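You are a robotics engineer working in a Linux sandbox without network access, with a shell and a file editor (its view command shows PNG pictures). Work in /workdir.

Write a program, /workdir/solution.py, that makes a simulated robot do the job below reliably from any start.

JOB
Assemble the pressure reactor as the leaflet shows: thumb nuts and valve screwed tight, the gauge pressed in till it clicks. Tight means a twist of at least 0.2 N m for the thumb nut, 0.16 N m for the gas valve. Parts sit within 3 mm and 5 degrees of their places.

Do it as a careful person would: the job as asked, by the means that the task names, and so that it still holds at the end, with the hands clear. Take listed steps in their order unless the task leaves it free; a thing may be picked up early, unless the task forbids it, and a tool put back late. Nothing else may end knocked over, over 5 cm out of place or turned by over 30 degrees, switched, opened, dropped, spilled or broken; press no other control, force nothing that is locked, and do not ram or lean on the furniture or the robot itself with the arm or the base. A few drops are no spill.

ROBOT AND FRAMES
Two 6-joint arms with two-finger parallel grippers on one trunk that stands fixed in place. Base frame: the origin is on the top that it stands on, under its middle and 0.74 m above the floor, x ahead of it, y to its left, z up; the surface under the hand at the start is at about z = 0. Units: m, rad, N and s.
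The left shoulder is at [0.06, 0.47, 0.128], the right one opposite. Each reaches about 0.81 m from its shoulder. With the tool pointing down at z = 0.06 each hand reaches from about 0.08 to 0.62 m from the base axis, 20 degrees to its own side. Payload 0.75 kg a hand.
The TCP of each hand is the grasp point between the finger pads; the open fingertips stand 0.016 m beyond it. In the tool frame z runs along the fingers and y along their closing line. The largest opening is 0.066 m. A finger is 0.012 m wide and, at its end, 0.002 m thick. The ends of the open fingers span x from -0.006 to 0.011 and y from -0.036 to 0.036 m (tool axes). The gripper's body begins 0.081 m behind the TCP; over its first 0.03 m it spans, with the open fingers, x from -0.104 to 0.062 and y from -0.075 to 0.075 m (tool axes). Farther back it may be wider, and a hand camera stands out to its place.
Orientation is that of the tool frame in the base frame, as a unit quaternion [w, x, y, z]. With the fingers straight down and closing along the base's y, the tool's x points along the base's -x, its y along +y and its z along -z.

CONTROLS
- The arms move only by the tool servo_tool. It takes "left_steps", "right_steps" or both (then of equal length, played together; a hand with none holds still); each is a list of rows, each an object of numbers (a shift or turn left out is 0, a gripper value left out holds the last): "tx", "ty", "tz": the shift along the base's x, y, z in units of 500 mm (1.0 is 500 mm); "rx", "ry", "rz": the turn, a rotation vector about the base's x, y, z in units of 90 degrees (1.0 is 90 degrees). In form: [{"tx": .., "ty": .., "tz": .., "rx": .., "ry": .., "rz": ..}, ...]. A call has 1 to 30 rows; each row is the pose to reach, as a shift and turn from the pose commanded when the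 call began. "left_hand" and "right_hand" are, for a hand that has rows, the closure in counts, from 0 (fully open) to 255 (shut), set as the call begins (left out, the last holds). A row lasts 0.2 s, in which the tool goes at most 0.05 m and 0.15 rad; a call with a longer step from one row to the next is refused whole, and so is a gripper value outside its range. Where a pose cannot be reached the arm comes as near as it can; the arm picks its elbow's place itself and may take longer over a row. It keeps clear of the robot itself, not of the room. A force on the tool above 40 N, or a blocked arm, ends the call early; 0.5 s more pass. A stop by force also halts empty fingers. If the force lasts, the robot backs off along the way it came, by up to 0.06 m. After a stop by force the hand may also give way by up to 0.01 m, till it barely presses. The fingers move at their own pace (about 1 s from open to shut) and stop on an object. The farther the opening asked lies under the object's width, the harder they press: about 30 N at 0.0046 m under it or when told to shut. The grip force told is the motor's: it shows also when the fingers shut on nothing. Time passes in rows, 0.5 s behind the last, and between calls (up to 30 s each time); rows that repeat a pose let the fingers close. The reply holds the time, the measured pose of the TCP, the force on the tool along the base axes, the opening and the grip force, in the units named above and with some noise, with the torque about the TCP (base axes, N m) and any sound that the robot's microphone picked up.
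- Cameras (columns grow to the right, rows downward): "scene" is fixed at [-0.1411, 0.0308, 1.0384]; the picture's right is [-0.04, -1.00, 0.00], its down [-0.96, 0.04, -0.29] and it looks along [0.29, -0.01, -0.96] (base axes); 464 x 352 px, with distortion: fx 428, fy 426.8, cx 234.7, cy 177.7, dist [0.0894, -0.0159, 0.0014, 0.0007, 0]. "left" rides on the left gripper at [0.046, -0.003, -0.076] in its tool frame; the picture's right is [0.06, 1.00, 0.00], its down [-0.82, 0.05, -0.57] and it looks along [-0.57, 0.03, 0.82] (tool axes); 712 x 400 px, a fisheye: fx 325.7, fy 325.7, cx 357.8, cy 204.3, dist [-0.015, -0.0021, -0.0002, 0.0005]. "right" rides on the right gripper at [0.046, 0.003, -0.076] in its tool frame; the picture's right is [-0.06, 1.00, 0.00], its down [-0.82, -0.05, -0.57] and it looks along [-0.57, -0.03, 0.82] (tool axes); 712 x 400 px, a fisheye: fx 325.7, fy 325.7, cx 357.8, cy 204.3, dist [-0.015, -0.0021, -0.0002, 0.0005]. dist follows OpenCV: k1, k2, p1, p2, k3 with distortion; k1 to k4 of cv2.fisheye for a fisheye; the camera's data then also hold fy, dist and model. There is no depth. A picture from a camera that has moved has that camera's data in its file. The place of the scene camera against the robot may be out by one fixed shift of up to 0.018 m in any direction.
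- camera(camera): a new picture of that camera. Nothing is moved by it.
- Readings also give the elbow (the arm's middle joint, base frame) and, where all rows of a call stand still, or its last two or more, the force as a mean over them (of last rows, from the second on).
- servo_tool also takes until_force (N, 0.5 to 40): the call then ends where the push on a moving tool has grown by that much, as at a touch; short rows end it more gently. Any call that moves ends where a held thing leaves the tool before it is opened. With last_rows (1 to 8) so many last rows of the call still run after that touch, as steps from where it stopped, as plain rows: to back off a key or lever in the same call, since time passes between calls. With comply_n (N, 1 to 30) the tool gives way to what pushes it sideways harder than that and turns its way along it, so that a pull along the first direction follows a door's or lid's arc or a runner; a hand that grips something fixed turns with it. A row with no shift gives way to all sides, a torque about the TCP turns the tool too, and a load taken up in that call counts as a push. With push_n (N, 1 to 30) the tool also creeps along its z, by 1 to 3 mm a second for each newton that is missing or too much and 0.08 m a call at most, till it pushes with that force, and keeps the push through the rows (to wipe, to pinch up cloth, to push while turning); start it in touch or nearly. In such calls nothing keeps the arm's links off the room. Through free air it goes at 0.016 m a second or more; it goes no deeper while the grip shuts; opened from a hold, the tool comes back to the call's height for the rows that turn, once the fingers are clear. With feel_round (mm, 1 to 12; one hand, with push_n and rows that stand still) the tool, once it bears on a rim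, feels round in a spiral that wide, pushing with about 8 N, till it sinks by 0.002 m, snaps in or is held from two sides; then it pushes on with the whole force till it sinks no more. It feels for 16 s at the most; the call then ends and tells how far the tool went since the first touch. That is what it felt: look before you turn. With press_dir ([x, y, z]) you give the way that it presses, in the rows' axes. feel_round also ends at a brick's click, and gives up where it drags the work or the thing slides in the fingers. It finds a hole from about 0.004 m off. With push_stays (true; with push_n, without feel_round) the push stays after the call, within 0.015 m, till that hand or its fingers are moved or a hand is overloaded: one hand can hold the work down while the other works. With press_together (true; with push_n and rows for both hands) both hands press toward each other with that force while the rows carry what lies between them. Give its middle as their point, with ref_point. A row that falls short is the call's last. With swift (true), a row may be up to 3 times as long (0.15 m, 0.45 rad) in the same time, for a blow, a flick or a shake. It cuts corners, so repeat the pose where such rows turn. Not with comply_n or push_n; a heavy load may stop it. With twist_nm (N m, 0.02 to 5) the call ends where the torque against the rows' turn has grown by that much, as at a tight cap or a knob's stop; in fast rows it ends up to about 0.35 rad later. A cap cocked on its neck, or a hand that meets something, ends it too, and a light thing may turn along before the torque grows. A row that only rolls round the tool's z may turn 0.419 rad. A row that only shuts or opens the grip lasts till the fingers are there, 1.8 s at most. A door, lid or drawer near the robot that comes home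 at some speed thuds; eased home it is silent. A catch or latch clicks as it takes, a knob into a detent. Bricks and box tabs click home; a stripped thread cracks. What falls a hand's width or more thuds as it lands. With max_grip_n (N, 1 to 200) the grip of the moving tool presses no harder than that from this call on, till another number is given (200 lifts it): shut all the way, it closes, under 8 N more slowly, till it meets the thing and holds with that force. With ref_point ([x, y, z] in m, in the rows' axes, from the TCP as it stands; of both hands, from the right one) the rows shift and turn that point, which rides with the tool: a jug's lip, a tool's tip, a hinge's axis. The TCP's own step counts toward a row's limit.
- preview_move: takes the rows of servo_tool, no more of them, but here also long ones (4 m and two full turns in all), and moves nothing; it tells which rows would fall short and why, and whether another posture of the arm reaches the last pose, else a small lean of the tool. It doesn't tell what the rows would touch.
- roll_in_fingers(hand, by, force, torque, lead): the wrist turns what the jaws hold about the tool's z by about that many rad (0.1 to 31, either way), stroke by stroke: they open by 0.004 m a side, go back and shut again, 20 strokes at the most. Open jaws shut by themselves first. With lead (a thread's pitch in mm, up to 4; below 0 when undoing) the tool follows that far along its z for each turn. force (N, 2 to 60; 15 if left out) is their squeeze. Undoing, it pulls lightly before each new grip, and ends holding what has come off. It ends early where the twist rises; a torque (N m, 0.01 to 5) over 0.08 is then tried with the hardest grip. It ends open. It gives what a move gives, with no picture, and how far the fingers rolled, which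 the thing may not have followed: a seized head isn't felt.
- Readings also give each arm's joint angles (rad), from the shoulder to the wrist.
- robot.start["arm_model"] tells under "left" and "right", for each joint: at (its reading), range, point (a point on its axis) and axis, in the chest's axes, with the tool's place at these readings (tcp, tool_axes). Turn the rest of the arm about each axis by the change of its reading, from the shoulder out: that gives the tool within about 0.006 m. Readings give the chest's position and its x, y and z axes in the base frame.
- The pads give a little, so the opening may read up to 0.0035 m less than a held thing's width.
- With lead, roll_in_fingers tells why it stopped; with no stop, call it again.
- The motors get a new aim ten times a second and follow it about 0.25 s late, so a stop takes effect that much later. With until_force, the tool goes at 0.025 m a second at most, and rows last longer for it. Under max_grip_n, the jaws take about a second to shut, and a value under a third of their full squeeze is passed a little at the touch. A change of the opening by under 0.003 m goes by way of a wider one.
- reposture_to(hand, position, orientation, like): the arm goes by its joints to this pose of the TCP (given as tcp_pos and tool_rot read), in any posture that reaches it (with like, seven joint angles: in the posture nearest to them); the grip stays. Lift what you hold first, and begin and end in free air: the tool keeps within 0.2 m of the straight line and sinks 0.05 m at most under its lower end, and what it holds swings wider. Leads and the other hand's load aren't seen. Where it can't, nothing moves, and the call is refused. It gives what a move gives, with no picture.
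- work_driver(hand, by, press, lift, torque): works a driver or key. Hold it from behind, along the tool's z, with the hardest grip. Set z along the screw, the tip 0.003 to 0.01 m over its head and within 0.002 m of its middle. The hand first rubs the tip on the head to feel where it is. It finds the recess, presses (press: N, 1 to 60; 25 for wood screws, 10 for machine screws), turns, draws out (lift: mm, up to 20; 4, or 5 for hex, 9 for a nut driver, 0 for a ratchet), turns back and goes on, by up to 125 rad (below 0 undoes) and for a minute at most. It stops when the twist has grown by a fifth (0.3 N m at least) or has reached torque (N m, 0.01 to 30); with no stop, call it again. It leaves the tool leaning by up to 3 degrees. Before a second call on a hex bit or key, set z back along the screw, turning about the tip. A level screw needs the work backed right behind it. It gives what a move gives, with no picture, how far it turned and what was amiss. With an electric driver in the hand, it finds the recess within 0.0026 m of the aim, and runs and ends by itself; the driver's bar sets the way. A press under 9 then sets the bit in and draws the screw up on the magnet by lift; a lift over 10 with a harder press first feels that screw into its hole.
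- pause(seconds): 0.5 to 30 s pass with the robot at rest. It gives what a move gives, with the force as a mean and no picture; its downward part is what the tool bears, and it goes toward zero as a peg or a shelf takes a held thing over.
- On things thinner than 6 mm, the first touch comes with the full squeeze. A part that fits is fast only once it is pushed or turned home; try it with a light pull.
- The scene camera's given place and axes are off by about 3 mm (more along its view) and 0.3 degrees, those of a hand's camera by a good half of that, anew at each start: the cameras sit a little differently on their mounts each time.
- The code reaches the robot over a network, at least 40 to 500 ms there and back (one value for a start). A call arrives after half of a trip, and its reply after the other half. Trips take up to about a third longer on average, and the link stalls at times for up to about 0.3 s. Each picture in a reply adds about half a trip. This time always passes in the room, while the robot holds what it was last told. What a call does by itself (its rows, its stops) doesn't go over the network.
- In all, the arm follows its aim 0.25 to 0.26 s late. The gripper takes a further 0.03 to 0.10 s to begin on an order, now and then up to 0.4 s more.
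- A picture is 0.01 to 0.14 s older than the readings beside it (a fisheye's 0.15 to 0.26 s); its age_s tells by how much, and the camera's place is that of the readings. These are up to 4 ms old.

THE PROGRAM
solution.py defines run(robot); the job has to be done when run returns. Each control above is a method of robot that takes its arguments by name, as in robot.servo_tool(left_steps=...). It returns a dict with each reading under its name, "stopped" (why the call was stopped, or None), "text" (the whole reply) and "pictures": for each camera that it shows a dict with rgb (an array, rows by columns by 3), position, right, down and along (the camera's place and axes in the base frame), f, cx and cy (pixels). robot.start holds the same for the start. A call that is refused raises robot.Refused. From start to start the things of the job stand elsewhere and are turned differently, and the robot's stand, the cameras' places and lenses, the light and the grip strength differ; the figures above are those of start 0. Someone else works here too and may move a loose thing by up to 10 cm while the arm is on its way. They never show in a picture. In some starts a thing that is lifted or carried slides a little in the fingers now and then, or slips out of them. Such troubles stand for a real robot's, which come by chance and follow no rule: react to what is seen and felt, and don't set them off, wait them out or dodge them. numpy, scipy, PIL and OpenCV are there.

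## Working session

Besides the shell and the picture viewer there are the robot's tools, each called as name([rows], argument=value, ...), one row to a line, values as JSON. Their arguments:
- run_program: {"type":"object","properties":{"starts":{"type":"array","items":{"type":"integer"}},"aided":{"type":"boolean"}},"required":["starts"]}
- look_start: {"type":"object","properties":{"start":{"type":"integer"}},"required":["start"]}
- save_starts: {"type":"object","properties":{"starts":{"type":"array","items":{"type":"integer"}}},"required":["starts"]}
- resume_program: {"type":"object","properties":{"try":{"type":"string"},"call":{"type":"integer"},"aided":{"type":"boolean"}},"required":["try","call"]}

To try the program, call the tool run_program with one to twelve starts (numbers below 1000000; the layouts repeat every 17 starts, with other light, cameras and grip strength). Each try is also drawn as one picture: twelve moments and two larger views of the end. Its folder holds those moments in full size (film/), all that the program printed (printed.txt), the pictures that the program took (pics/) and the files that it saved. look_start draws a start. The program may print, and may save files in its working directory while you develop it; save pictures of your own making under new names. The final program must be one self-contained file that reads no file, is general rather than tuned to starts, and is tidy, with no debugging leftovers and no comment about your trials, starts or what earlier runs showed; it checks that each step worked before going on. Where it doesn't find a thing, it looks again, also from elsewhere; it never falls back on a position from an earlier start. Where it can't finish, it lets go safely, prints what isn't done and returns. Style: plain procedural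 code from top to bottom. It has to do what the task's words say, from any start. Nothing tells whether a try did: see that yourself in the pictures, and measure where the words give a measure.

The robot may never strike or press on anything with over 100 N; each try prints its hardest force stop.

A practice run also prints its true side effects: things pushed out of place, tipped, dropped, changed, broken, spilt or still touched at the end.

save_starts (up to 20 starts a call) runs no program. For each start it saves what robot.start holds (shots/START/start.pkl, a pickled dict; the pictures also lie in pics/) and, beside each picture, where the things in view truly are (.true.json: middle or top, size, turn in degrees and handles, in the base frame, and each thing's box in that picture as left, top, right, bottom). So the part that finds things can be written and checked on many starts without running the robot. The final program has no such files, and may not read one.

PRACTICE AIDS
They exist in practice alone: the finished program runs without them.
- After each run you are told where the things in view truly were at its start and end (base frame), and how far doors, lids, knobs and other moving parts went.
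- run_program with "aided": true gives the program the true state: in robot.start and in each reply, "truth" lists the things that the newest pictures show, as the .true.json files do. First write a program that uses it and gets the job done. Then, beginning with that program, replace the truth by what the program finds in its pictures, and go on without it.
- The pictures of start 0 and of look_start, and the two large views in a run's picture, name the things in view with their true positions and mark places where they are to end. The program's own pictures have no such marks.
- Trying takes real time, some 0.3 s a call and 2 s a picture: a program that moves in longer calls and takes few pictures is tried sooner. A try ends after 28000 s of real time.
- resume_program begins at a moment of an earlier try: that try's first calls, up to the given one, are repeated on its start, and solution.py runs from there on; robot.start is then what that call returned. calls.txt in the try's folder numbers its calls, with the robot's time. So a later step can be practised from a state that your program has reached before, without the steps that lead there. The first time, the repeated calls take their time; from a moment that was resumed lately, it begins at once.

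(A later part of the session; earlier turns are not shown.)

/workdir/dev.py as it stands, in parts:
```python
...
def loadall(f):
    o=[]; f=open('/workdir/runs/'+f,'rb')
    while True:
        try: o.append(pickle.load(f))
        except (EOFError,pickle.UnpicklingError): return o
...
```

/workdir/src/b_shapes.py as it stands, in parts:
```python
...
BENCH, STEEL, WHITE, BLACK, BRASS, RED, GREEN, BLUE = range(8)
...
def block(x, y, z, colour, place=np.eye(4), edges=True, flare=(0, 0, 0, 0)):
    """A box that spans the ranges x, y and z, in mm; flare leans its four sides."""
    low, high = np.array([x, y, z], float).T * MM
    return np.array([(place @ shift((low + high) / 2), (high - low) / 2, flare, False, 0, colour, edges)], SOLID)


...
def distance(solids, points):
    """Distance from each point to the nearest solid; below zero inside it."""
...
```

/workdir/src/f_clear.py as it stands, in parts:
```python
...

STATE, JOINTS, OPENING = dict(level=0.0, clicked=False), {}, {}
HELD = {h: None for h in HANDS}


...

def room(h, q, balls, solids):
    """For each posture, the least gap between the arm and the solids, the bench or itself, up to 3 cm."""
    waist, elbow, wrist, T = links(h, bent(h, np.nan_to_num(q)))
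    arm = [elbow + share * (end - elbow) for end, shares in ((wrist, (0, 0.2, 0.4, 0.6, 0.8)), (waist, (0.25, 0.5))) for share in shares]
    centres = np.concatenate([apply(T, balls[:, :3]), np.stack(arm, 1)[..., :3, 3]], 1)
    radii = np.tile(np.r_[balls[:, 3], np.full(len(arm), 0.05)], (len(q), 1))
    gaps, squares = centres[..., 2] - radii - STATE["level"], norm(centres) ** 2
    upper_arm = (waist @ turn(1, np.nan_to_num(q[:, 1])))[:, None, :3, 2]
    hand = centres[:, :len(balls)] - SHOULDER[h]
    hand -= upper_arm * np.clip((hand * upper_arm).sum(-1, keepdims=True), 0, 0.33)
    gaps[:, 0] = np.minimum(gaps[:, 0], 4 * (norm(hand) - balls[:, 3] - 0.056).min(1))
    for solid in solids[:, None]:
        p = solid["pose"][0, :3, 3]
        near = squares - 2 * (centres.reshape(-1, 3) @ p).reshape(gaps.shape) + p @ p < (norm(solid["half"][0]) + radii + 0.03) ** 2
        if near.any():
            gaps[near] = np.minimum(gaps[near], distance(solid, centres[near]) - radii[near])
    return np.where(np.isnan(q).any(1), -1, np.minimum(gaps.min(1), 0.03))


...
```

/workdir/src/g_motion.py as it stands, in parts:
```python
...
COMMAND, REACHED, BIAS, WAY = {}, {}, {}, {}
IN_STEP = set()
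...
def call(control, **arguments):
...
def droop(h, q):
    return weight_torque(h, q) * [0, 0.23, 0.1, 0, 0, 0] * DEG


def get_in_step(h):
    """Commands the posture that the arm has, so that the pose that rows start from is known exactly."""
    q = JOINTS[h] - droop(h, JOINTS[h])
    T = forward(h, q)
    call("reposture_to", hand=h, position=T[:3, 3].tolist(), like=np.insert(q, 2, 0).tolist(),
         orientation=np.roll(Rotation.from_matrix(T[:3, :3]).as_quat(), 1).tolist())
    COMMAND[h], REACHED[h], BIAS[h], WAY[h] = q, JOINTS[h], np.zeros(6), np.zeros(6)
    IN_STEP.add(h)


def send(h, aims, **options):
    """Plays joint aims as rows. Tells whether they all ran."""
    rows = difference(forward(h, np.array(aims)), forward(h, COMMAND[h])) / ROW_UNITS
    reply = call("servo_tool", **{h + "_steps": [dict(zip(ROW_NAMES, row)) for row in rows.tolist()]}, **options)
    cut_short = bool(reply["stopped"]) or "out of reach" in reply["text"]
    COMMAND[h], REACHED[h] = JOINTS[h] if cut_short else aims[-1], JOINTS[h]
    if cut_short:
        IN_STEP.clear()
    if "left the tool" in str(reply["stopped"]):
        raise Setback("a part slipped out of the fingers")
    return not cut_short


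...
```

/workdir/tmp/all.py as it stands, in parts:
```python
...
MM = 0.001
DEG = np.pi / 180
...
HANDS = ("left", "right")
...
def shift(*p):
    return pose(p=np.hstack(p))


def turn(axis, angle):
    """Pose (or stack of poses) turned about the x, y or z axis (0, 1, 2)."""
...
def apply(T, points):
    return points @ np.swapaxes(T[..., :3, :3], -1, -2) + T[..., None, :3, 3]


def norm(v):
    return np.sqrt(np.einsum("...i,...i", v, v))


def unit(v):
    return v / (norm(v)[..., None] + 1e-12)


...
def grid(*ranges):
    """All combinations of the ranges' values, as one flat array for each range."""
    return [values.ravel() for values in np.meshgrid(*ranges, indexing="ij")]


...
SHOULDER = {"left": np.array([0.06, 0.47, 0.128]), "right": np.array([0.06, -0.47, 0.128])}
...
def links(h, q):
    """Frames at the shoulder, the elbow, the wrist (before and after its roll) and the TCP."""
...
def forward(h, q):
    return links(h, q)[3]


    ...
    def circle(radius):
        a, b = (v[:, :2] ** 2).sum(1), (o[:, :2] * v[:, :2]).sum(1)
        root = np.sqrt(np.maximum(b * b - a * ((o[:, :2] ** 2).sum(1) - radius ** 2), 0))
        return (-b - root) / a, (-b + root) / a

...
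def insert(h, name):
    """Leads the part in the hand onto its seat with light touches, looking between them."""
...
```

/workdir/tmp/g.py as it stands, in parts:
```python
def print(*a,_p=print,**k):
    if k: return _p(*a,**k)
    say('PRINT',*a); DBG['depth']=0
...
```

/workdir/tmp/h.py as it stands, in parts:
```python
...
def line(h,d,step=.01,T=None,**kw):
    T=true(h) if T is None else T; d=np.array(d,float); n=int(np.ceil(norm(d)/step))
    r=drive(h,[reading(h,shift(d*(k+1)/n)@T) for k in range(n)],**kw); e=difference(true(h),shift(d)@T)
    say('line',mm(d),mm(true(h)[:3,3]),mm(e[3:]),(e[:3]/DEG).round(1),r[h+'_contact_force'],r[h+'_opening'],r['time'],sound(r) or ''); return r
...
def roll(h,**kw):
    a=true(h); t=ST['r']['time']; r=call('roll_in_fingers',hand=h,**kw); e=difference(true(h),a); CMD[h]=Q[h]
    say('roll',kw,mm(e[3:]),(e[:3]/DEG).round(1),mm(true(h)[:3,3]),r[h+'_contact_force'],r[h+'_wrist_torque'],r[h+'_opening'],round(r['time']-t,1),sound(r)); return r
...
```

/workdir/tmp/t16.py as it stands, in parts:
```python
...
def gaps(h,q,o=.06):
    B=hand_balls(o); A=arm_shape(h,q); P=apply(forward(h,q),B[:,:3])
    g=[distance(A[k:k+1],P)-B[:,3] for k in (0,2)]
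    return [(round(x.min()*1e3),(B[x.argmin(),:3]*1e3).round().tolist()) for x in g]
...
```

View /workdir/tmp/m.png

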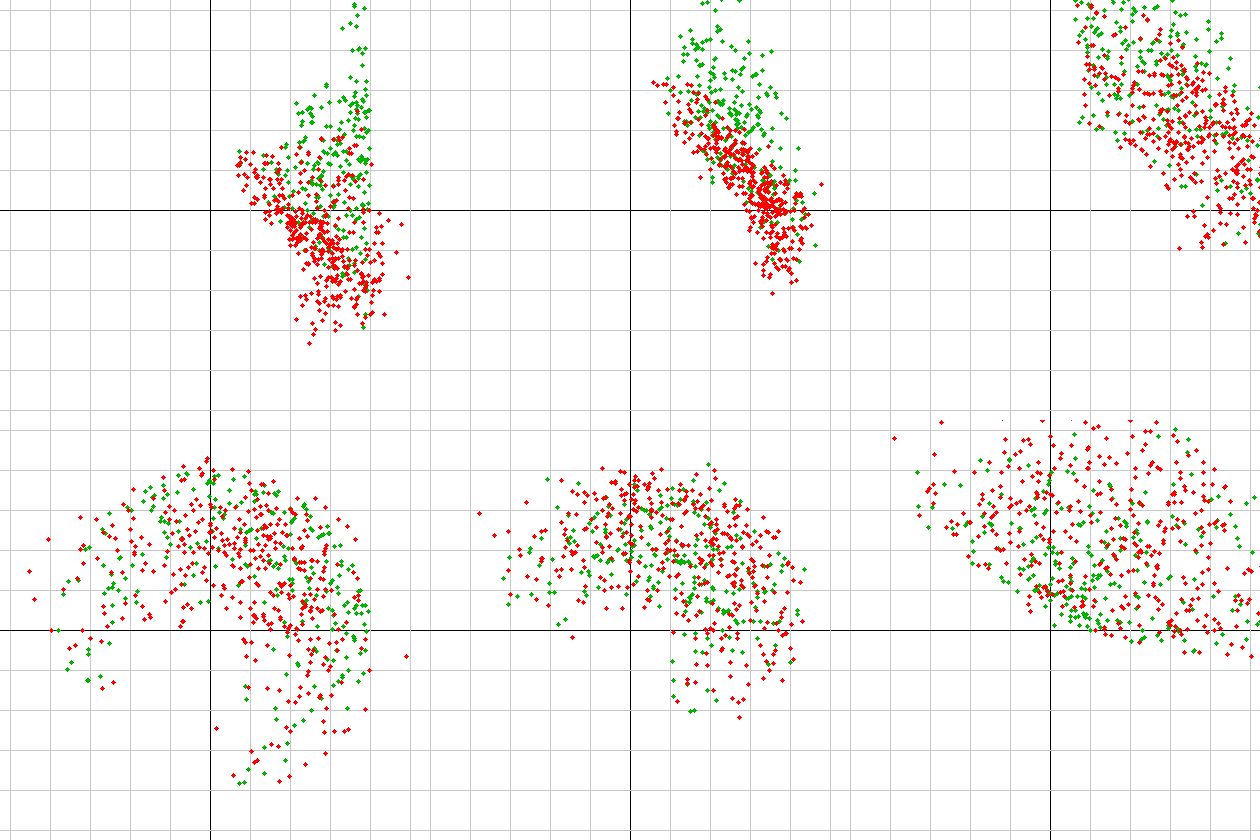

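```bash
cd /workdir && cat > tmp/t23.py <<'E'
exec(open('/workdir/dev.py').read())
from scipy.optimize import least_squares
D=[x for s in (0,9,4) for x in loadall('040_start%d/pv.pkl'%s)]
B=[d for d in D if d[2] is not None and 'body' in d[3]]; F=[d for d in D if d[3]=='free']
def fr(S,k=1): return np.array([shift(-SHOULDER[d[0]])@forward(d[0],d[k]) for d in S])
TB,TF=(fr(B)+fr(B,2))/2,fr(F)
def boxd(p,c,half):
    e=np.abs(p-c)-half; return norm(np.maximum(e,0))+np.minimum(e.max(-1),0)
def gap(x,T,K):
    S=x[6:].reshape(K,4); c=apply(T,S[:,:3])
    return (boxd(c,x[:3],np.abs(x[3:6]))-S[:,3]).min(1)
rng=np.random.default_rng(0)
for K in (1,2,3,4,6):
    best=None
    for t in range(12):
        x0=np.r_[0,0,-.06,.06,.06,.06,np.c_[rng.normal(0,.04,(K,2)),rng.uniform(-.15,0,K),np.full(K,.07)].ravel()]
        r=least_squares(lambda x:np.r_[gap(x,TB,K),np.minimum(gap(x,TF,K),0),1e-2*(x-x0)],x0,loss='soft_l1',f_scale=.003,max_nfev=60)
        if best is None or r.cost<best.cost: best=r
    g=gap(best.x,TB,K); print(K,best.cost,(best.x[:6]*1e3).round(),np.percentile(g*1e3,[0,1,5,25,50,75,95,99,100]).round(1),(gap(best.x,TF,K)<-.003).sum()); print((best.x[6:].reshape(K,4)*1e3).round())
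E
time python3 tmp/t23.py
```

```text
1 0.010668347216985704 [ -8.   1. -85.  14.   0.   5.] [-38.2 -30.8 -19.6  -7.2   0.9   9.8  28.4  39.6  57.3] 16
[[ -9.  -1. -70. 177.]]
2 0.00966349695359114 [ -10.    1. -107.   17.    0.   26.] [-31.2 -24.  -17.7  -7.6   0.5   9.4  26.   39.2  53.3] 15
[[ -11.    3. -102.  181.]
 [  -3.   -4.  -47.  160.]]
3 0.008499282067393428 [ -8.   1. -79.  16.  -1.   0.] [-26.3 -21.9 -14.5  -6.3   0.4   8.4  26.3  41.9  66. ] 15
[[ -13.    1. -112.  179.]
 [   4.  -23.  -26.  137.]
 [  -5.   33.  -32.  132.]]
4 0.008388576513905852 [ -9.   1. -83.  16.  -0.   0.] [-26.3 -22.2 -15.   -5.7  -0.    8.2  25.8  39.6  64.6] 15
[[  -6.   34.  -29.  133.]
 [  59.   32.  -83.  107.]
 [   5.  -24.  -21.  136.]
 [ -14.   -1. -113.  182.]]
6 0.008018194370706423 [  -8.    1. -106.   15.   -0.   27.] [-25.8 -22.9 -15.7  -5.6   0.2   7.4  23.8  37.5  67.9] 14
[[ -77.   11. -135.  126.]
 [ -10.  -30.  -77.  155.]
 [   6.  -24.  -19.  132.]
 [ -39.   27.   40.   69.]
 [  -6.   42.  -25.  122.]
 [  -5.   10. -100.  172.]]
real	0m43.520s
user	1m12.663s
sys	0m0.325s
```

```bash
cd /workdir && cat > tmp/t24.py <<'E'
exec(open('/workdir/tmp/t23.py').read().split('rng=')[0])
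x=np.array([-8,1,-85,14,0,5,-9,-1,-70,177])*1e-3
g=gap(x,TB,1); c=apply(TB,x[6:9][None])[:,0]-x[:3]
az=np.arctan2(c[:,1],c[:,0])/DEG; el=np.arcsin(c[:,2]/norm(c))/DEG
loc=np.einsum('nji,nj->ni',TB[:,:3,:3],-unit(c)); laz=np.arctan2(loc[:,1],loc[:,0])/DEG; lel=np.arcsin(loc[:,2])/DEG
def plot(X,Y,sx,sy):
    im=np.full((400,640,3),255,np.uint8)
    for a,b,v in zip(X,Y,g):
        k=np.clip(v/.03,-1,1); col=(int(255*(1-max(k,0))),int(255*(1-abs(k))*.8),int(255*(1+min(k,0))))
        cv2.circle(im,(int(320+a*sx),int(sy[0]-b*sy[1])),5,col,-1)
    cv2.line(im,(320,0),(320,400),0); cv2.line(im,(0,sy[0]),(640,sy[0]),0)
    return im
cv2.imwrite('tmp/m.png',np.hstack([plot(az,el,1.7,(350,4)),plot(laz,lel,1.7,(330,3.6))]))
E
python3 tmp/t24.py
```

```text
(no output)
```

View /workdir/tmp/m.png

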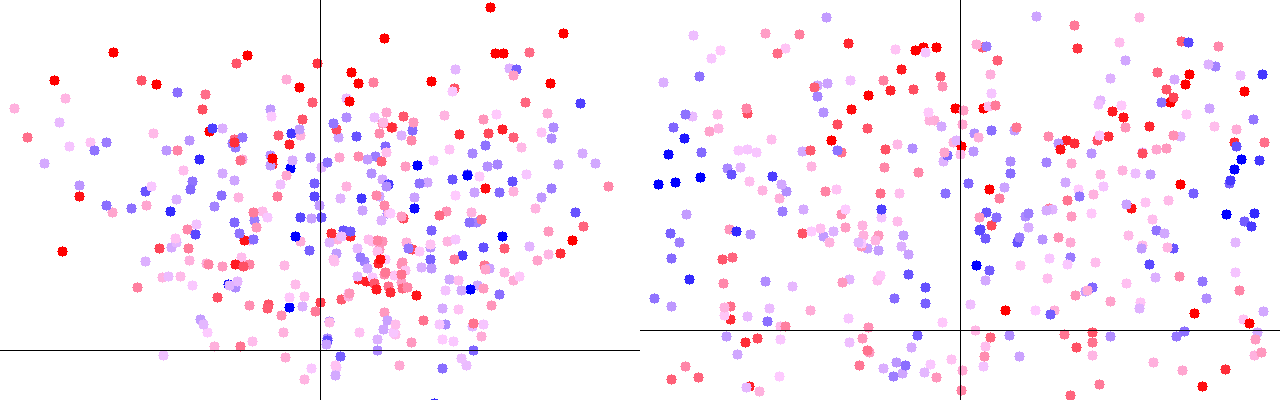

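```bash
cd /workdir && cat > tmp/t25.py <<'E'
exec(open('/workdir/tmp/t23.py').read().split('rng=')[0])
def ups(S): return np.array([(links(d[0],d[1])[0]@turn(1,d[1][1]))[:3,2] for d in S])
UB,UF=ups(B),ups(F)
def corners(lo,hi,n=4):
    g=np.transpose(grid(*[np.linspace(0,1,n)]*3)); g=g[((g==0)|(g==1)).sum(1)>=2]; return lo+g*(hi-lo)
def parts(x,T,U):
    P=np.vstack([corners(x[8+6*k:11+6*k],x[11+6*k:14+6*k]) for k in range((len(x)-8)//6)]); c=apply(T,P)
    a=boxd(c,x[:3],np.abs(x[3:6])).min(1)-.01
    b=norm(c-U[:,None]*np.clip((c*U[:,None]).sum(-1,keepdims=True),x[7],.33)).min(1)-x[6]
    return a,b
def gap(x,T,U): return np.minimum(*parts(x,T,U))
rng=np.random.default_rng(0)
for K in (1,2):
    best=None
    for t in range(6):
        x0=np.r_[0,0,-.09,.1,.1,.04,.06,0,[-.03,-.05,-.09,.03,.05,.016,-.1,-.075,-.19,.06,.075,-.08][:6*K]]; x1=x0+rng.normal(0,.015,len(x0))*(t>0)
        r=least_squares(lambda x:np.r_[gap(x,TB,UB),np.minimum(gap(x,TF,UF),0),1e-2*(x-x0)],x1,loss='soft_l1',f_scale=.003,max_nfev=50)
        if best is None or r.cost<best.cost: best=r
    g=gap(best.x,TB,UB); a,b=parts(best.x,TB,UB); print(K,best.cost,(best.x*1e3).round(),np.percentile(g*1e3,[0,1,5,25,50,75,95,99,100]).round(1),(gap(best.x,TF,UF)<-.003).sum(),(a<b).mean())
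E
time python3 tmp/t25.py
```

```text
1 0.006416226197075443 [ -20.    7.  -37.  136.  110.    0.   67.   32.  -42.  -48. -138.   27.   48.  -25.] [-28.6 -17.2 -10.1  -5.8  -0.6   5.8  18.6  30.3  34.6] 30 0.6957671957671958
2 0.004067724134688066 [ -11.    2.  -73.   91.   77.    0.   15.  -24.  -40.  -58.  -59.   37.   71.   32. -108.  -96. -210.   82.   98.  -60.] [-13.5  -9.9  -8.7  -4.3  -0.8   4.5  12.5  21.5  58.6] 12 0.7063492063492064
real	1m16.760s
user	1m26.677s
sys	0m0.479s
```

```bash
cd /workdir && cat > tmp/t26.py <<'E'
exec(open('/workdir/tmp/t25.py').read().split('def corners')[0])
extra=[('right',np.array(q)*DEG) for q in ([50.44,-24.49,146.5,21.04,77.87,-132.95],[49.92,-47.28,151.96,-7.71,68.02,53.03],[109.48,-4.96,149.4,-37.82,72.82,153.6],[88.57,-29.1,153.43,1.53,54.07,52.68],[46.8,-21.53,148.28,21.45,70.52,-112.39])]+[('left',np.array(q)*DEG) for q in ([56.1,-21.19,147.29,10.12,65.26,40.99],[70.87,-19.85,149.77,11.95,60.36,46.84])]
TE,UE=fr(extra),ups(extra)
def parts(x,T,U):
    P=np.vstack([np.transpose(grid(x[7:9],[-x[9],0,x[9]],[x[10]])),np.transpose(grid([x[11],(x[11]+x[12])/2,x[12]],[-x[13],0,x[13]],x[14:16]))]); c=apply(T,P)
    a=boxd(c,np.r_[x[0],0,-.128],np.abs(x[1:4])).min(1)-x[4]
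    b=norm(c-U[:,None]*np.clip((c*U[:,None]).sum(-1,keepdims=True),x[6],.33)).min(1)-x[5]
    return a,b
def gap(x,T,U): return np.minimum(*parts(x,T,U))
rng=np.random.default_rng(0); res=[]
for t in range(14):
    x0=np.array([-10,80,70,45,20,30,-20,-40,37,60,25,-108,82,97,-200,-60])*1e-3; x1=x0+rng.normal(0,.015,len(x0))*(t>0)
    r=least_squares(lambda x:np.r_[gap(x,TB,UB),np.maximum(gap(x,TB,UB),0),np.minimum(gap(x,TF,UF),0),3*gap(x,TE,UE),1e-2*(x-x0)],x1,loss='soft_l1',f_scale=.005,max_nfev=60); res.append(r)
for best in sorted(res,key=lambda r:r.cost)[:3]:
    g=gap(best.x,TB,UB); a,b=parts(best.x,TB,UB); print(best.cost,(best.x*1e3).round(),np.percentile(g*1e3,[0,1,5,25,50,75,95,99,100]).round(1),(gap(best.x,TF,UF)<-.003).sum(),(a<b).mean(),(gap(best.x,TE,UE)*1e3).round())
E
time python3 tmp/t26.py
```

```text
0.01087547865146727 [ -45.   98.   49.   57.   87.   91.   31.    1.    1.   23.  -29.  -41.   21.   37. -206.  -99.] [-30.2 -22.2 -16.4  -7.7  -2.7   3.3  11.1  16.5  19.6] 24 0.7195767195767195 [ 3.  2.  2.  6. -2. -6.  1.]
0.012206866481724355 [ -27.  189.  138.   27.  -16.   25. -108.  -34.   56.   82.   51. -130.   94.  115. -135.  -45.] [-24.  -19.5 -14.6  -7.5  -1.3   4.5  13.   21.1  29.8] 50 0.4523809523809524 [ -0.  -2.  -1. -12.  -3.  -7.  -0.]
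0.012299617163035716 [ -46.  188.  139.  143.  -39.   59.   23.  -16.   20.   46.   -6.  -66.   49.   59. -118.  -79.] [-29.9 -22.9 -17.2  -8.2  -2.2   3.5  11.9  17.9  24.4] 26 0.7142857142857143 [-7.  1.  6. 11. -4. -4.  6.]
real	1m33.319s
user	2m10.119s
sys	0m0.706s
```

```bash
cd /workdir && cp -r src src_bak_038 && python3 - <<'E'
s=open('src/f_clear.py').read()
old=s[s.index("    upper_arm = (waist @ turn(1, np.nan_to_num"):s.index("    for solid in solids[:, None]:")]
s=s.replace(old,"    gaps[:, 0] = np.minimum(gaps[:, 0], own_room(h, q))\n")
s=s.replace('''def room(h, q, balls, solids):''','''def own_room(h, q):
    """For each posture, how much nearer the robot lets a hand come to that arm's own base and upper arm."""
    waist, _, _, T = links(h, np.nan_to_num(q))
    hand, upper_arm = apply(T, HAND_CORE) - SHOULDER[h], (waist @ turn(1, np.nan_to_num(q[:, 1])))[:, None, :3, 2]
    beside = hand - upper_arm * np.clip((hand * upper_arm).sum(-1, keepdims=True), 0.031, 0.33)
    return np.minimum(distance(ARM_BASE, hand) - 0.087, norm(beside) - 0.091).min(1) - STATE["caution"]


def room(h, q, balls, solids):''')
s=s.replace('''STATE, JOINTS, OPENING = dict(level=0.0, clicked=False), {}, {}
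HELD = {h: None for h in HANDS}
''','''STATE, JOINTS, OPENING = dict(level=0.0, clicked=False, caution=9 * MM), {}, {}
HELD = {h: None for h in HANDS}
HAND_CORE = np.vstack([[[0, -23, -29], [0, 23, -29]], np.transpose(grid([-41, -10, 21], [-37, 0, 37], [-206, -99]))]) * MM
ARM_BASE = block((-143, 53), (-49, 49), (-185, -71), BLACK)
''')
open('src/f_clear.py','w').write(s)
s=open('src/g_motion.py').read()
old=s[s.index("def get_in_step"):s.index("def send")]
s=s.replace(old,'''def get_in_step(h):
    """Commands the posture that the arm has, so that the pose that rows start from is known exactly.
    An arm that is folded too tightly for that opens its elbow a little."""
    q = JOINTS[h] - droop(h, JOINTS[h])
    for _ in range(8):
        q[2] -= 0.02 * (own_room(h, q[None])[0] < 0)
    T = forward(h, q)
    call("reposture_to", hand=h, position=T[:3, 3].tolist(), like=np.insert(q, 2, 0).tolist(),
         orientation=np.roll(Rotation.from_matrix(T[:3, :3]).as_quat(), 1).tolist())
    COMMAND[h], REACHED[h], BIAS[h], WAY[h] = q, JOINTS[h], np.zeros(6), np.zeros(6)
    IN_STEP.add(h)


''')
s=s.replace('''    if cut_short:
        IN_STEP.clear()
    if "left the tool"''','''    if cut_short:
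        IN_STEP.clear()
    if "robot's body" in reply["text"] and own_room(h, JOINTS[h][None])[0] < 0.02:
        STATE["caution"] += max(own_room(h, JOINTS[h][None])[0], 0) + 3 * MM
    if "left the tool"''')
open('src/g_motion.py','w').write(s)
E
grep -n "def distance" -A16 src/b_shapes.py; cat tmp/t5.py; grep -n "" runs/038_start140/log.txt | sed -n '/SABOTAGE gauge/,$p' | cut -c1-260 | cut -d: -f2- | head -50
```

```text
133:def distance(solids, points):
134-    """Distance from each point to the nearest solid; below zero inside it."""
135-    best = np.full(points.shape[:-1], 1.0)
136-    for solid in solids:
137-        p = (points - solid["pose"][:3, 3]) @ solid["pose"][:3, :3]
138-        out = np.abs(p) - solid["half"]
139-        if solid["round"]:
140-            radius = np.hypot(p[..., 0], p[..., 1])
141-            out[..., 0] = np.maximum(radius - solid["half"][0], solid["bore"] - radius if solid["bore"] else -1)
142-            out[..., 1] = -1
143-        best = np.minimum(best, norm(np.maximum(out, 0)) + np.minimum(out.max(-1), 0))
144-    return best
import sys; sys.path.insert(0,'/workdir')
from dev import *
BARE=SHAPES['reactor']
for s in map(int,sys.argv[1:]):
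    V=cal(s); a,b,STATE['level']=pickle.load(open('/workdir/tmp/w_%d.pkl'%s,'rb')); THINGS.update(a); FURNITURE.update(b); SHAPES['reactor']=BARE; t0=time.process_time(); o=[]
    for n in ('liner','lid','gasket','head',*NUTS,'valve','gauge'):
        t=THINGS.get(n); k=kind_of(n)
        if t is not None:
            for it in range(4):
                tl='[%d]'%(tilt(t['pose'])/DEG) if tilt(t['pose'])>.2 else ''; t1=time.process_time()
                try: g,goal=plan(n)
                except Setback as e: o.append('**'+str(e)); break
                o.append('%s%s %s%d/%d'%(k[:3],tl,g['hand'][0],g['width']*1e3,tilt(g['tool']@DOWN)/DEG)+('' if goal is None else ' RELAY %s lean %d %d cpu %.0f'%((goal[:2,3]*1e3).round(),tilt(t['pose']@g['tool']@DOWN)/DEG,tilt(goal@g['tool']@DOWN)/DEG,time.process_time()-t1)))
                if goal is None: break
                t['pose']=goal
            del THINGS[n]
        SHAPES['reactor']=joined(SHAPES['reactor'],placed(SHAPES[k],inverse(THINGS['reactor']['pose'])@seat_of(n)@shift(0,0,HEIGHTS[k][2] if k!='nut' else .134)))
    print(s,s%17,' | '.join(o),'cpu %.0f'%(time.process_time()-t0),flush=True)
734 t1528 c291 SABOTAGE gauge [288.6  91.7 214. ]
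736 t1532 c291 SETBACK in insert dropped on purpose
736 t1532 c291 PRINT Setback: dropped on purpose.
739 t1536 c291   glide left [-0.2  0.1 -1.4] seat [  3.4   1.6 217.6] tilt 1.9 [-3.7, 2.9, -0.2] 21.0 
739 t1536 c291 PUT_ON gauge
739 t1536 c291 INSERT left gauge
740 t1537 c291   travel left [282.6  91.5 296.5] [-0.6  0.3 -0.2]
744 t1541 c291   settle left 4 [ 0.2 -0.5  2.4] [-0.9 -0.5  0.1] seat [  0.2  -0.5 227.4] tilt 1.0 [1.3, -2.3, 5.7]
746 t1548 c291   travel right [289.6  23.  259.5] [ 2.2 -1.5 -4.2]
748 t1555 c292   travel right [173.5  58.9 264.9] [-2.2 -0.1  5. ]
750 t1555 c293   fit#137 [188, 189, 190] reactor m0.76 n1103 d[ 0.5 -0.7 -1.4] r[-0.2 -0.4 -0.1] e[0.3 0.3 0.5]
750 t1555 c293   fit#138 [188, 189, 190] gauge m0.32 n334 d[-0.  -0.9 -6.6] r[-2.8  1.7 -4.3] e[0.1 0.1 0.1]
750 t1555 c294   fit#139 [188, 189, 190] reactor m0.72 n1119 d[-0.8 -0.2 -1. ] r[-0.1  0.4 -0. ] e[0.2 0.2 0.3] gauge m0.30 n337 d[ 0.1  0.  -1.2] r[ 0.6 -1.4  1.1] e[0.1 0.1 0.3]
750 t1555 c294 SETBACK in measure the gauge doesn't sit well in the fingers
750 t1555 c294 PRINT Setback: the gauge doesn't sit well in the fingers.
751 t1559 c294 PUT_DOWN left
751 t1559 c296 SETBACK in travel the left arm has no free way
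751 t1559 c296 PRINT Setback: the left arm has no free way.
752 t1562 c296 PUT_ON gauge
752 t1562 c296 INSERT left gauge
753 t1564 c296   travel left [283.8  92.2 292.3] [ 0.3  0.8 -2.6]
759 t1569 c296   settle left 6 [-0.1 -0.7  4. ] [-1.5 -1.   0.1] seat [ -0.2  -0.7 229. ] tilt 1.8 [1.9, -0.7, 19.8]
760 t1574 c296   travel right [270.3  26.5 257.4] [ 0.1  0.3 -4.7]
762 t1580 c296   travel right [175.6  59.6 257.6] [-0.3  0.4 -0.6]
764 t1580 c297   fit#140 [191, 192, 193] reactor m0.77 n1130 d[ 0.1 -0.8 -2.1] r[-0.2 -0.2  0.1] e[0.3 0.3 0.5]
764 t1580 c298   fit#141 [191, 192, 193] gauge m0.37 n391 d[ 0.7 -0.6 -7.4] r[-3.   1.4 -4.5] e[0.1 0.1 0.1]
764 t1580 c298   fit#142 [191, 192, 193] reactor m0.73 n1148 d[-0.3 -0.2 -1.5] r[-0.1  0.1  0.1] e[0.2 0.2 0.4] gauge m0.31 n392 d[ 0.1 -0.3 -1.8] r[ 0.9 -1.9  0.4] e[0.1 0.1 0.4]
764 t1580 c298 SETBACK in measure the gauge doesn't sit well in the fingers
764 t1580 c298 PRINT Setback: the gauge doesn't sit well in the fingers.
765 t1584 c298 PUT_DOWN left
765 t1584 c301 SETBACK in travel the left arm has no free way
765 t1584 c301 PRINT Setback: the left arm has no free way.
766 t1588 c301 PUT_ON gauge
766 t1588 c301 INSERT left gauge
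767 t1589 c301   travel left [282.   91.8 291.5] [-1.   0.4 -2.1]
771 t1593 c301   settle left 4 [ 0.6 -1.5  5.1] [-1.8 -0.9  0.1] seat [  0.6  -1.6 230.1] tilt 2.1 [1.1, -0.8, 21.4]
772 t1598 c301   travel right [270.3  25.3 258.2] [ 0.4 -0.8 -2.5]
774 t1603 c301   travel right [175.6  58.5 258. ] [ 0.2 -0.6  1.1]
776 t1603 c302   fit#143 [194, 195, 196] reactor m0.77 n1112 d[-0.1 -0.8 -2. ] r[-0.1 -0.2  0.1] e[0.4 0.3 0.5]
776 t1603 c302   fit#144 [194, 195, 196] gauge m0.35 n394 d[ 0.  -0.6 -6.9] r[-2.5  2.1 -2.5] e[0.1 0.1 0.1]
776 t1603 c303   fit#145 [194, 195, 196] reactor m0.72 n1119 d[-0.6 -0.4 -3. ] r[-0.1  0.3  0.1] e[0.2 0.2 0.4] gauge m0.31 n394 d[ 0.1 -0.6 -3.5] r[ 1.  -0.9  0.9] e[0.1 0.1 0.4]
776 t1603 c303 SETBACK in measure the gauge doesn't sit well in the fingers
776 t1603 c303 PRINT Setback: the gauge doesn't sit well in the fingers.
777 t1607 c303 PUT_DOWN left
777 t1607 c304 SETBACK in travel the left arm has no free way
777 t1607 c304 PRINT Setback: the left arm has no free way.
778 t1610 c304 PUT_ON gauge
778 t1610 c304 INSERT left gauge
779 t1612 c304   travel left [284.4  91.6 288.2] [ 1.1  0.8 -4. ]
782 t1615 c304   settle left 3 [ 0.9 -1.2  6.3] [-1.7 -1.4  0.3] seat [  0.9  -1.3 231.3] tilt 2.2 [4.4, -1.0, 20.1]
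```

```bash
cd /workdir && cat > tmp/lg.sh <<'E'
# usage: lg.sh RUN_START from to [pattern]
awk -v a=$2 -v b=$3 '$1>=a && $1<=b' runs/$1/log.txt | grep -v "PRINT\|CHECKPOINT" | grep "${4:-.}" | cut -c1-${W:-230}
E
echo 136; sh tmp/lg.sh 038_start136 172 235 "INSPECT\|MEASURE\|PLAN\|SETB\|nudge\|PICK\|find\|grip\|STEP" | W=200 cut -c1-200; echo 143; sh tmp/lg.sh 038_start143 112 160 | grep -v "settle\|glide"
```

```text
136
174 t332 c117 MEASURE gasket seat [ -1.   -1.6 136.8] tilt 5.3
175 t334 c117     nudge seat [  0.2   0.1 137.5] tilt 3.4 [-2.1, 6.6, -2.3] TRUE gasket [0.233, -0.054, 0.146] yaw -69.0 tilt 4 z [0.14, 0.152]
176 t335 c117     nudge seat [ -0.2  -1.  134.5] tilt 1.9 [-2.3, 7.4, -2.4] TRUE gasket [0.233, -0.055, 0.143] yaw -69.0 tilt 2 z [0.138, 0.148]
177 t336 c117     nudge seat [ -0.6  -1.  132.5] tilt 0.9 [-2.5, 6.9, -2.5] TRUE gasket [0.232, -0.055, 0.141] yaw -70.0 tilt 2 z [0.137, 0.145]
178 t336 c117     nudge seat [ -0.5  -1.3 130.8] tilt 0.9 [0.8, -3.7, 1.0] TRUE gasket [0.232, -0.056, 0.139] yaw -70.0 tilt 2 z [0.135, 0.144]
179 t337 c117     nudge seat [ -0.5  -0.7 128.7] tilt 0.5 [-1.1, 5.4, -1.3] TRUE gasket [0.233, -0.055, 0.137] yaw -70.0 tilt 1 z [0.134, 0.141]
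180 t338 c117     nudge seat [  0.5  -0.8 126.3] tilt 0.3 [-2.3, 8.0, -1.5] TRUE gasket [0.233, -0.055, 0.135] yaw -69.0 tilt 1 z [0.131, 0.139]
181 t339 c118     nudge seat [  1.3  -0.8 125.9] tilt 0.2 [0.4, 2.3, 1.6] TRUE gasket [0.234, -0.055, 0.135] yaw -69.0 tilt 1 z [0.131, 0.138]
182 t340 c118     nudge seat [  1.3  -1.2 124.5] tilt 0.2 [1.0, -3.6, 8.0] TRUE gasket [0.234, -0.055, 0.133] yaw -69.0 tilt 7 z [0.126, 0.14]
183 t341 c118     nudge seat [  0.9  -0.3 124.1] tilt 0.4 [1.2, -0.8, 5.1] TRUE gasket [0.234, -0.054, 0.133] yaw -68.0 tilt 7 z [0.126, 0.14]
184 t342 c118     nudge seat [  0.9  -0.5 122.5] tilt 0.4 [2.7, -5.8, 7.1] TRUE gasket [0.234, -0.055, 0.131] yaw -68.0 tilt 12 z [0.122, 0.141]
185 t343 c118     nudge seat [  0.7  -0.  122.7] tilt 0.5 [-0.6, 6.0, 0.6] TRUE gasket [0.233, -0.054, 0.132] yaw -68.0 tilt 12 z [0.122, 0.142]
190 t346 c119 INSPECT gasket [  0.2   1.8 121.7] tilt 10.3 yaw 15.1 TRUE gasket [0.234, -0.055, 0.129] yaw -67.0 tilt 28 z [0.11, 0.147]
195 t354 c121 INSPECT gasket [ -0.1   1.5 115. ] tilt 0.6 yaw 15.1 TRUE gasket [0.234, -0.055, 0.129] yaw -67.0 tilt 28 z [0.11, 0.147]
195 t354 c121 SETBACK in put_on the gasket doesn't sit right
198 t358 c122 INSPECT gasket [ -0.    1.7 115. ] tilt 1.0 yaw 15.1 TRUE gasket [0.234, -0.055, 0.129] yaw -67.0 tilt 28 z [0.11, 0.147]
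203 t367 c123 INSPECT gasket [ -0.1   1.4 115.1] tilt 0.9 yaw 15.1 TRUE gasket [0.234, -0.055, 0.129] yaw -67.0 tilt 28 z [0.11, 0.147]
203 t367 c125 PLAN gasket right w 58.0 open 66.0 slant 0 at [233.  -58.6 114. ] relay None
203 t367 c125 PICK gasket
217 t397 c126   grip right 56.5 58.0 33.0 True
226 t420 c129 MEASURE gasket seat [ -0.2  -7.4 147.2] tilt 23.7
230 t424 c130 MEASURE gasket seat [  0.4   0.7 139.2] tilt 0.1
231 t427 c130     nudge seat [ -0.7   0.1 137.5] tilt 0.1 [1.7, 3.0, 0.8] TRUE gasket [0.235, -0.061, 0.14] yaw -70.0 tilt 1 z [0.136, 0.143]
232 t428 c130     nudge seat [ -0.6   0.2 134.9] tilt 0.3 [0.9, 1.3, 1.3] TRUE gasket [0.235, -0.061, 0.137] yaw -69.0 tilt 1 z [0.133, 0.141]
233 t428 c130     nudge seat [ -0.1   0.1 134.7] tilt 0.4 [-0.3, 1.3, 1.1] TRUE gasket [0.235, -0.061, 0.137] yaw -69.0 tilt 1 z [0.133, 0.14]
234 t429 c130     nudge seat [ -0.1   0.  134.5] tilt 0.4 [-1.2, -0.4, -0.6] TRUE gasket [0.235, -0.061, 0.137] yaw -69.0 tilt 1 z [0.133, 0.14]
235 t430 c130     nudge seat [  0.7  -0.7 132.8] tilt 0.2 [-1.0, -1.8, 0.1] TRUE gasket [0.236, -0.061, 0.135] yaw -69.0 tilt 1 z [0.132, 0.138]
143
113 t252 c103   fit#20 [36, 37] reactor m0.67 n893 d[1.9 1.  1.7] r[-0.5 -0.2 -0.3] e[0.2 0.2 0.1]
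113 t252 c103   fit#21 [36, 37] lid m0.85 n136 d[ 0.3  0.5 -0.4] r[ 1.3 -0.4  0. ] e[0.1 0.1 0.1]
113 t252 c103   fit#22 [36, 37] lid m0.53 n172 d[-0.2  0.1 -2.5] r[-10.4   4.6  -0.1] e[0.1 0.1 0.1]
113 t252 c103   fit#23 [36, 37] lid m0.85 n141 d[ 0.3  0.5 -1.4] r[ 1.2 -0.4 -0. ] e[0.1 0.1 0.1]
113 t252 c103 INSPECT lid [  0.3   0.7 116.6] tilt 1.4 yaw -59.9 TRUE lid [0.285, -0.06, 0.125] yaw -170.0 tilt 0 z [0.117, 0.132]
113 t252 c103 STEP put_on ('lid',) True
113 t252 c103 PUT_ON gasket
113 t252 c104 PLAN gasket right w 58.0 open 66.0 slant 12 at [181.  101.3  30.9] relay None
113 t252 c104 PICK gasket
114 t258 c104   travel left [170.8 308.2 269.1] [ 0.8 -1.8 -0.9]
116 t263 c104   travel right [146.1  34.5 103.8] [-0.2  0.9  0.6]
117 t263 c104   fit#24 [38] gasket m0.76 n149 d[-0.6 -0.2 -1.4] r[-1.3  0.8 -0. ] e[0.2 0.4 0.3]
119 t272 c105   travel right [171.   91.8  83.5] [-1.  -1.   0.3]
120 t272 c105   fit#25 [38, 39] gasket m0.78 n264 d[-1.3 -2.2  2. ] r[-1.   0.6 -0. ] e[0.  0.1 0.1]
127 t280 c105   grip right 56.2 58.0 26.9 True
128 t282 c105 INSERT right gasket
128 t282 c105 SETBACK in insert the gasket can't be put in as it is held
129 t284 c105 PUT_ON gasket
129 t284 c105 INSERT right gasket
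129 t284 c105 SETBACK in insert the gasket can't be put in as it is held
130 t286 c105 PUT_DOWN right
131 t287 c105   travel right [178.3  96.9  77.1] [ 1.1 -0.2 -1. ]
132 t287 c105   fit#26 [40] gasket m0.84 n107 d[-0.  -0.2  2.2] r[ 1.8 -1.7  0. ] e[0.1 0.1 0.2]
136 t294 c105 PUT_ON gasket
136 t294 c105 SEARCH gasket
138 t303 c105   travel right [ 170.5 -309.1  268.1] [ 0.5  0.9 -1.9]
139 t306 c106   travel left [146.6 164.6 166. ] [-0.1  2.5  0.4]
141 t312 c106   travel left [150.   -2.7 142.9] [ 0.5 -0.6  0.5]
144 t324 c106   travel left [284.  123.6 140.8] [ 1.3 -0.7 -1.6]
145 t324 c109 find gasket (array([181.7, 102.2,  31.6]), 1, 0.81) TRUE [([0.181, 0.1, 0.029], 0)]
145 t324 c110 PLAN gasket right w 58.0 open 66.0 slant 12 at [181.7 102.2  31.6] relay None
145 t324 c110 PICK gasket
146 t334 c111   travel left [171.2 309.1 268.8] [ 1.2 -0.9 -1.2]
147 t339 c111   travel right [142.2 112.   96.1] [-1.   3.9  3.9]
148 t339 c111   fit#27 [44] gasket m0.86 n141 d[-1.3 -2.4  0.6] r[ 0.8  0.4 -0. ] e[0.2 0.1 0.3]
149 t344 c111   travel right [180.5  84.3  83.7] [-0.3 -4.  -2.3]
150 t344 c111   fit#28 [44, 45] gasket m0.86 n281 d[-0.5  0.2  0.7] r[-0.7  0.4  0. ] e[0.  0.  0.1]
158 t354 c112   grip right 56.9 58.0 26.9 True
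159 t356 c112 INSERT right gasket
160 t359 c112 SABOTAGE gasket [282.9 -63.1 191.8]
```

```bash
cd /workdir && echo 133; sh tmp/lg.sh 038_start133 900 1216 "INSPECT\|PLAN\|SETB\|PICK\|find\|grip\|STEP\|PUT_\|SEARCH" | grep -v "grip right 2[345]" | cut -c1-200; python3 - <<'E'
import re,glob,collections,numpy as np
M=collections.defaultdict(list)
for f in glob.glob('/workdir/runs/038_*/log.txt'):
    for l in open(f):
        m=re.findall(r' (\w+) m(0\.\d+) n',l)
        if len(m)==2: M[m[1][0]].append(float(m[1][1]))
for k,v in M.items(): print(k,len(v),np.percentile(v,[0,5,10,25,50,100]))
E
```

```text
133
949 t1705 c180 SETBACK in send a part slipped out of the fingers
1118 t1939 c186 STEP tighten_nuts () True
1118 t1939 c186 PUT_ON valve
1118 t1939 c192 PLAN valve right w 18.0 open 34.0 slant 0 at [152.3  15.   31. ] relay None
1118 t1939 c192 PICK valve
1127 t1971 c193   grip right 17.8 18.0 23.5 True
1152 t2009 c197 INSPECT valve [  0.    0.6 154.4] tilt 0.9 yaw -75.7 TRUE valve [0.237, -0.067, 0.185] yaw -75.0 tilt 0 z [0.155, 0.215]
1152 t2009 c197 STEP put_on ('valve',) True
1215 t2116 c200 INSPECT valve [ -0.    0.7 149.2] tilt 0.8 yaw -84.2 TRUE valve [0.236, -0.067, 0.18] yaw -84.0 tilt 0 z [0.15, 0.21]
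1215 t2116 c200 STEP screw_down ('valve', 0.27) True
1215 t2116 c200 PUT_ON gauge
1215 t2116 c201 PLAN gauge right w 21.6 open 37.6 slant 84 at [   4.9 -331.3   25.6] relay None
1215 t2116 c201 PICK gauge
liner 26 [0.51  0.57  0.58  0.62  0.685 0.75 ]
lid 20 [0.5    0.5095 0.564  0.595  0.63   0.68  ]
gasket 28 [0.46   0.5415 0.607  0.76   0.8    0.86  ]
head 24 [0.52  0.579 0.642 0.67  0.69  0.78 ]
nut 102 [0.52 0.65 0.66 0.69 0.73 0.83]
valve 29 [0.64  0.644 0.65  0.68  0.71  0.76 ]
gauge 27 [0.29  0.303 0.31  0.795 0.83  0.87 ]
```

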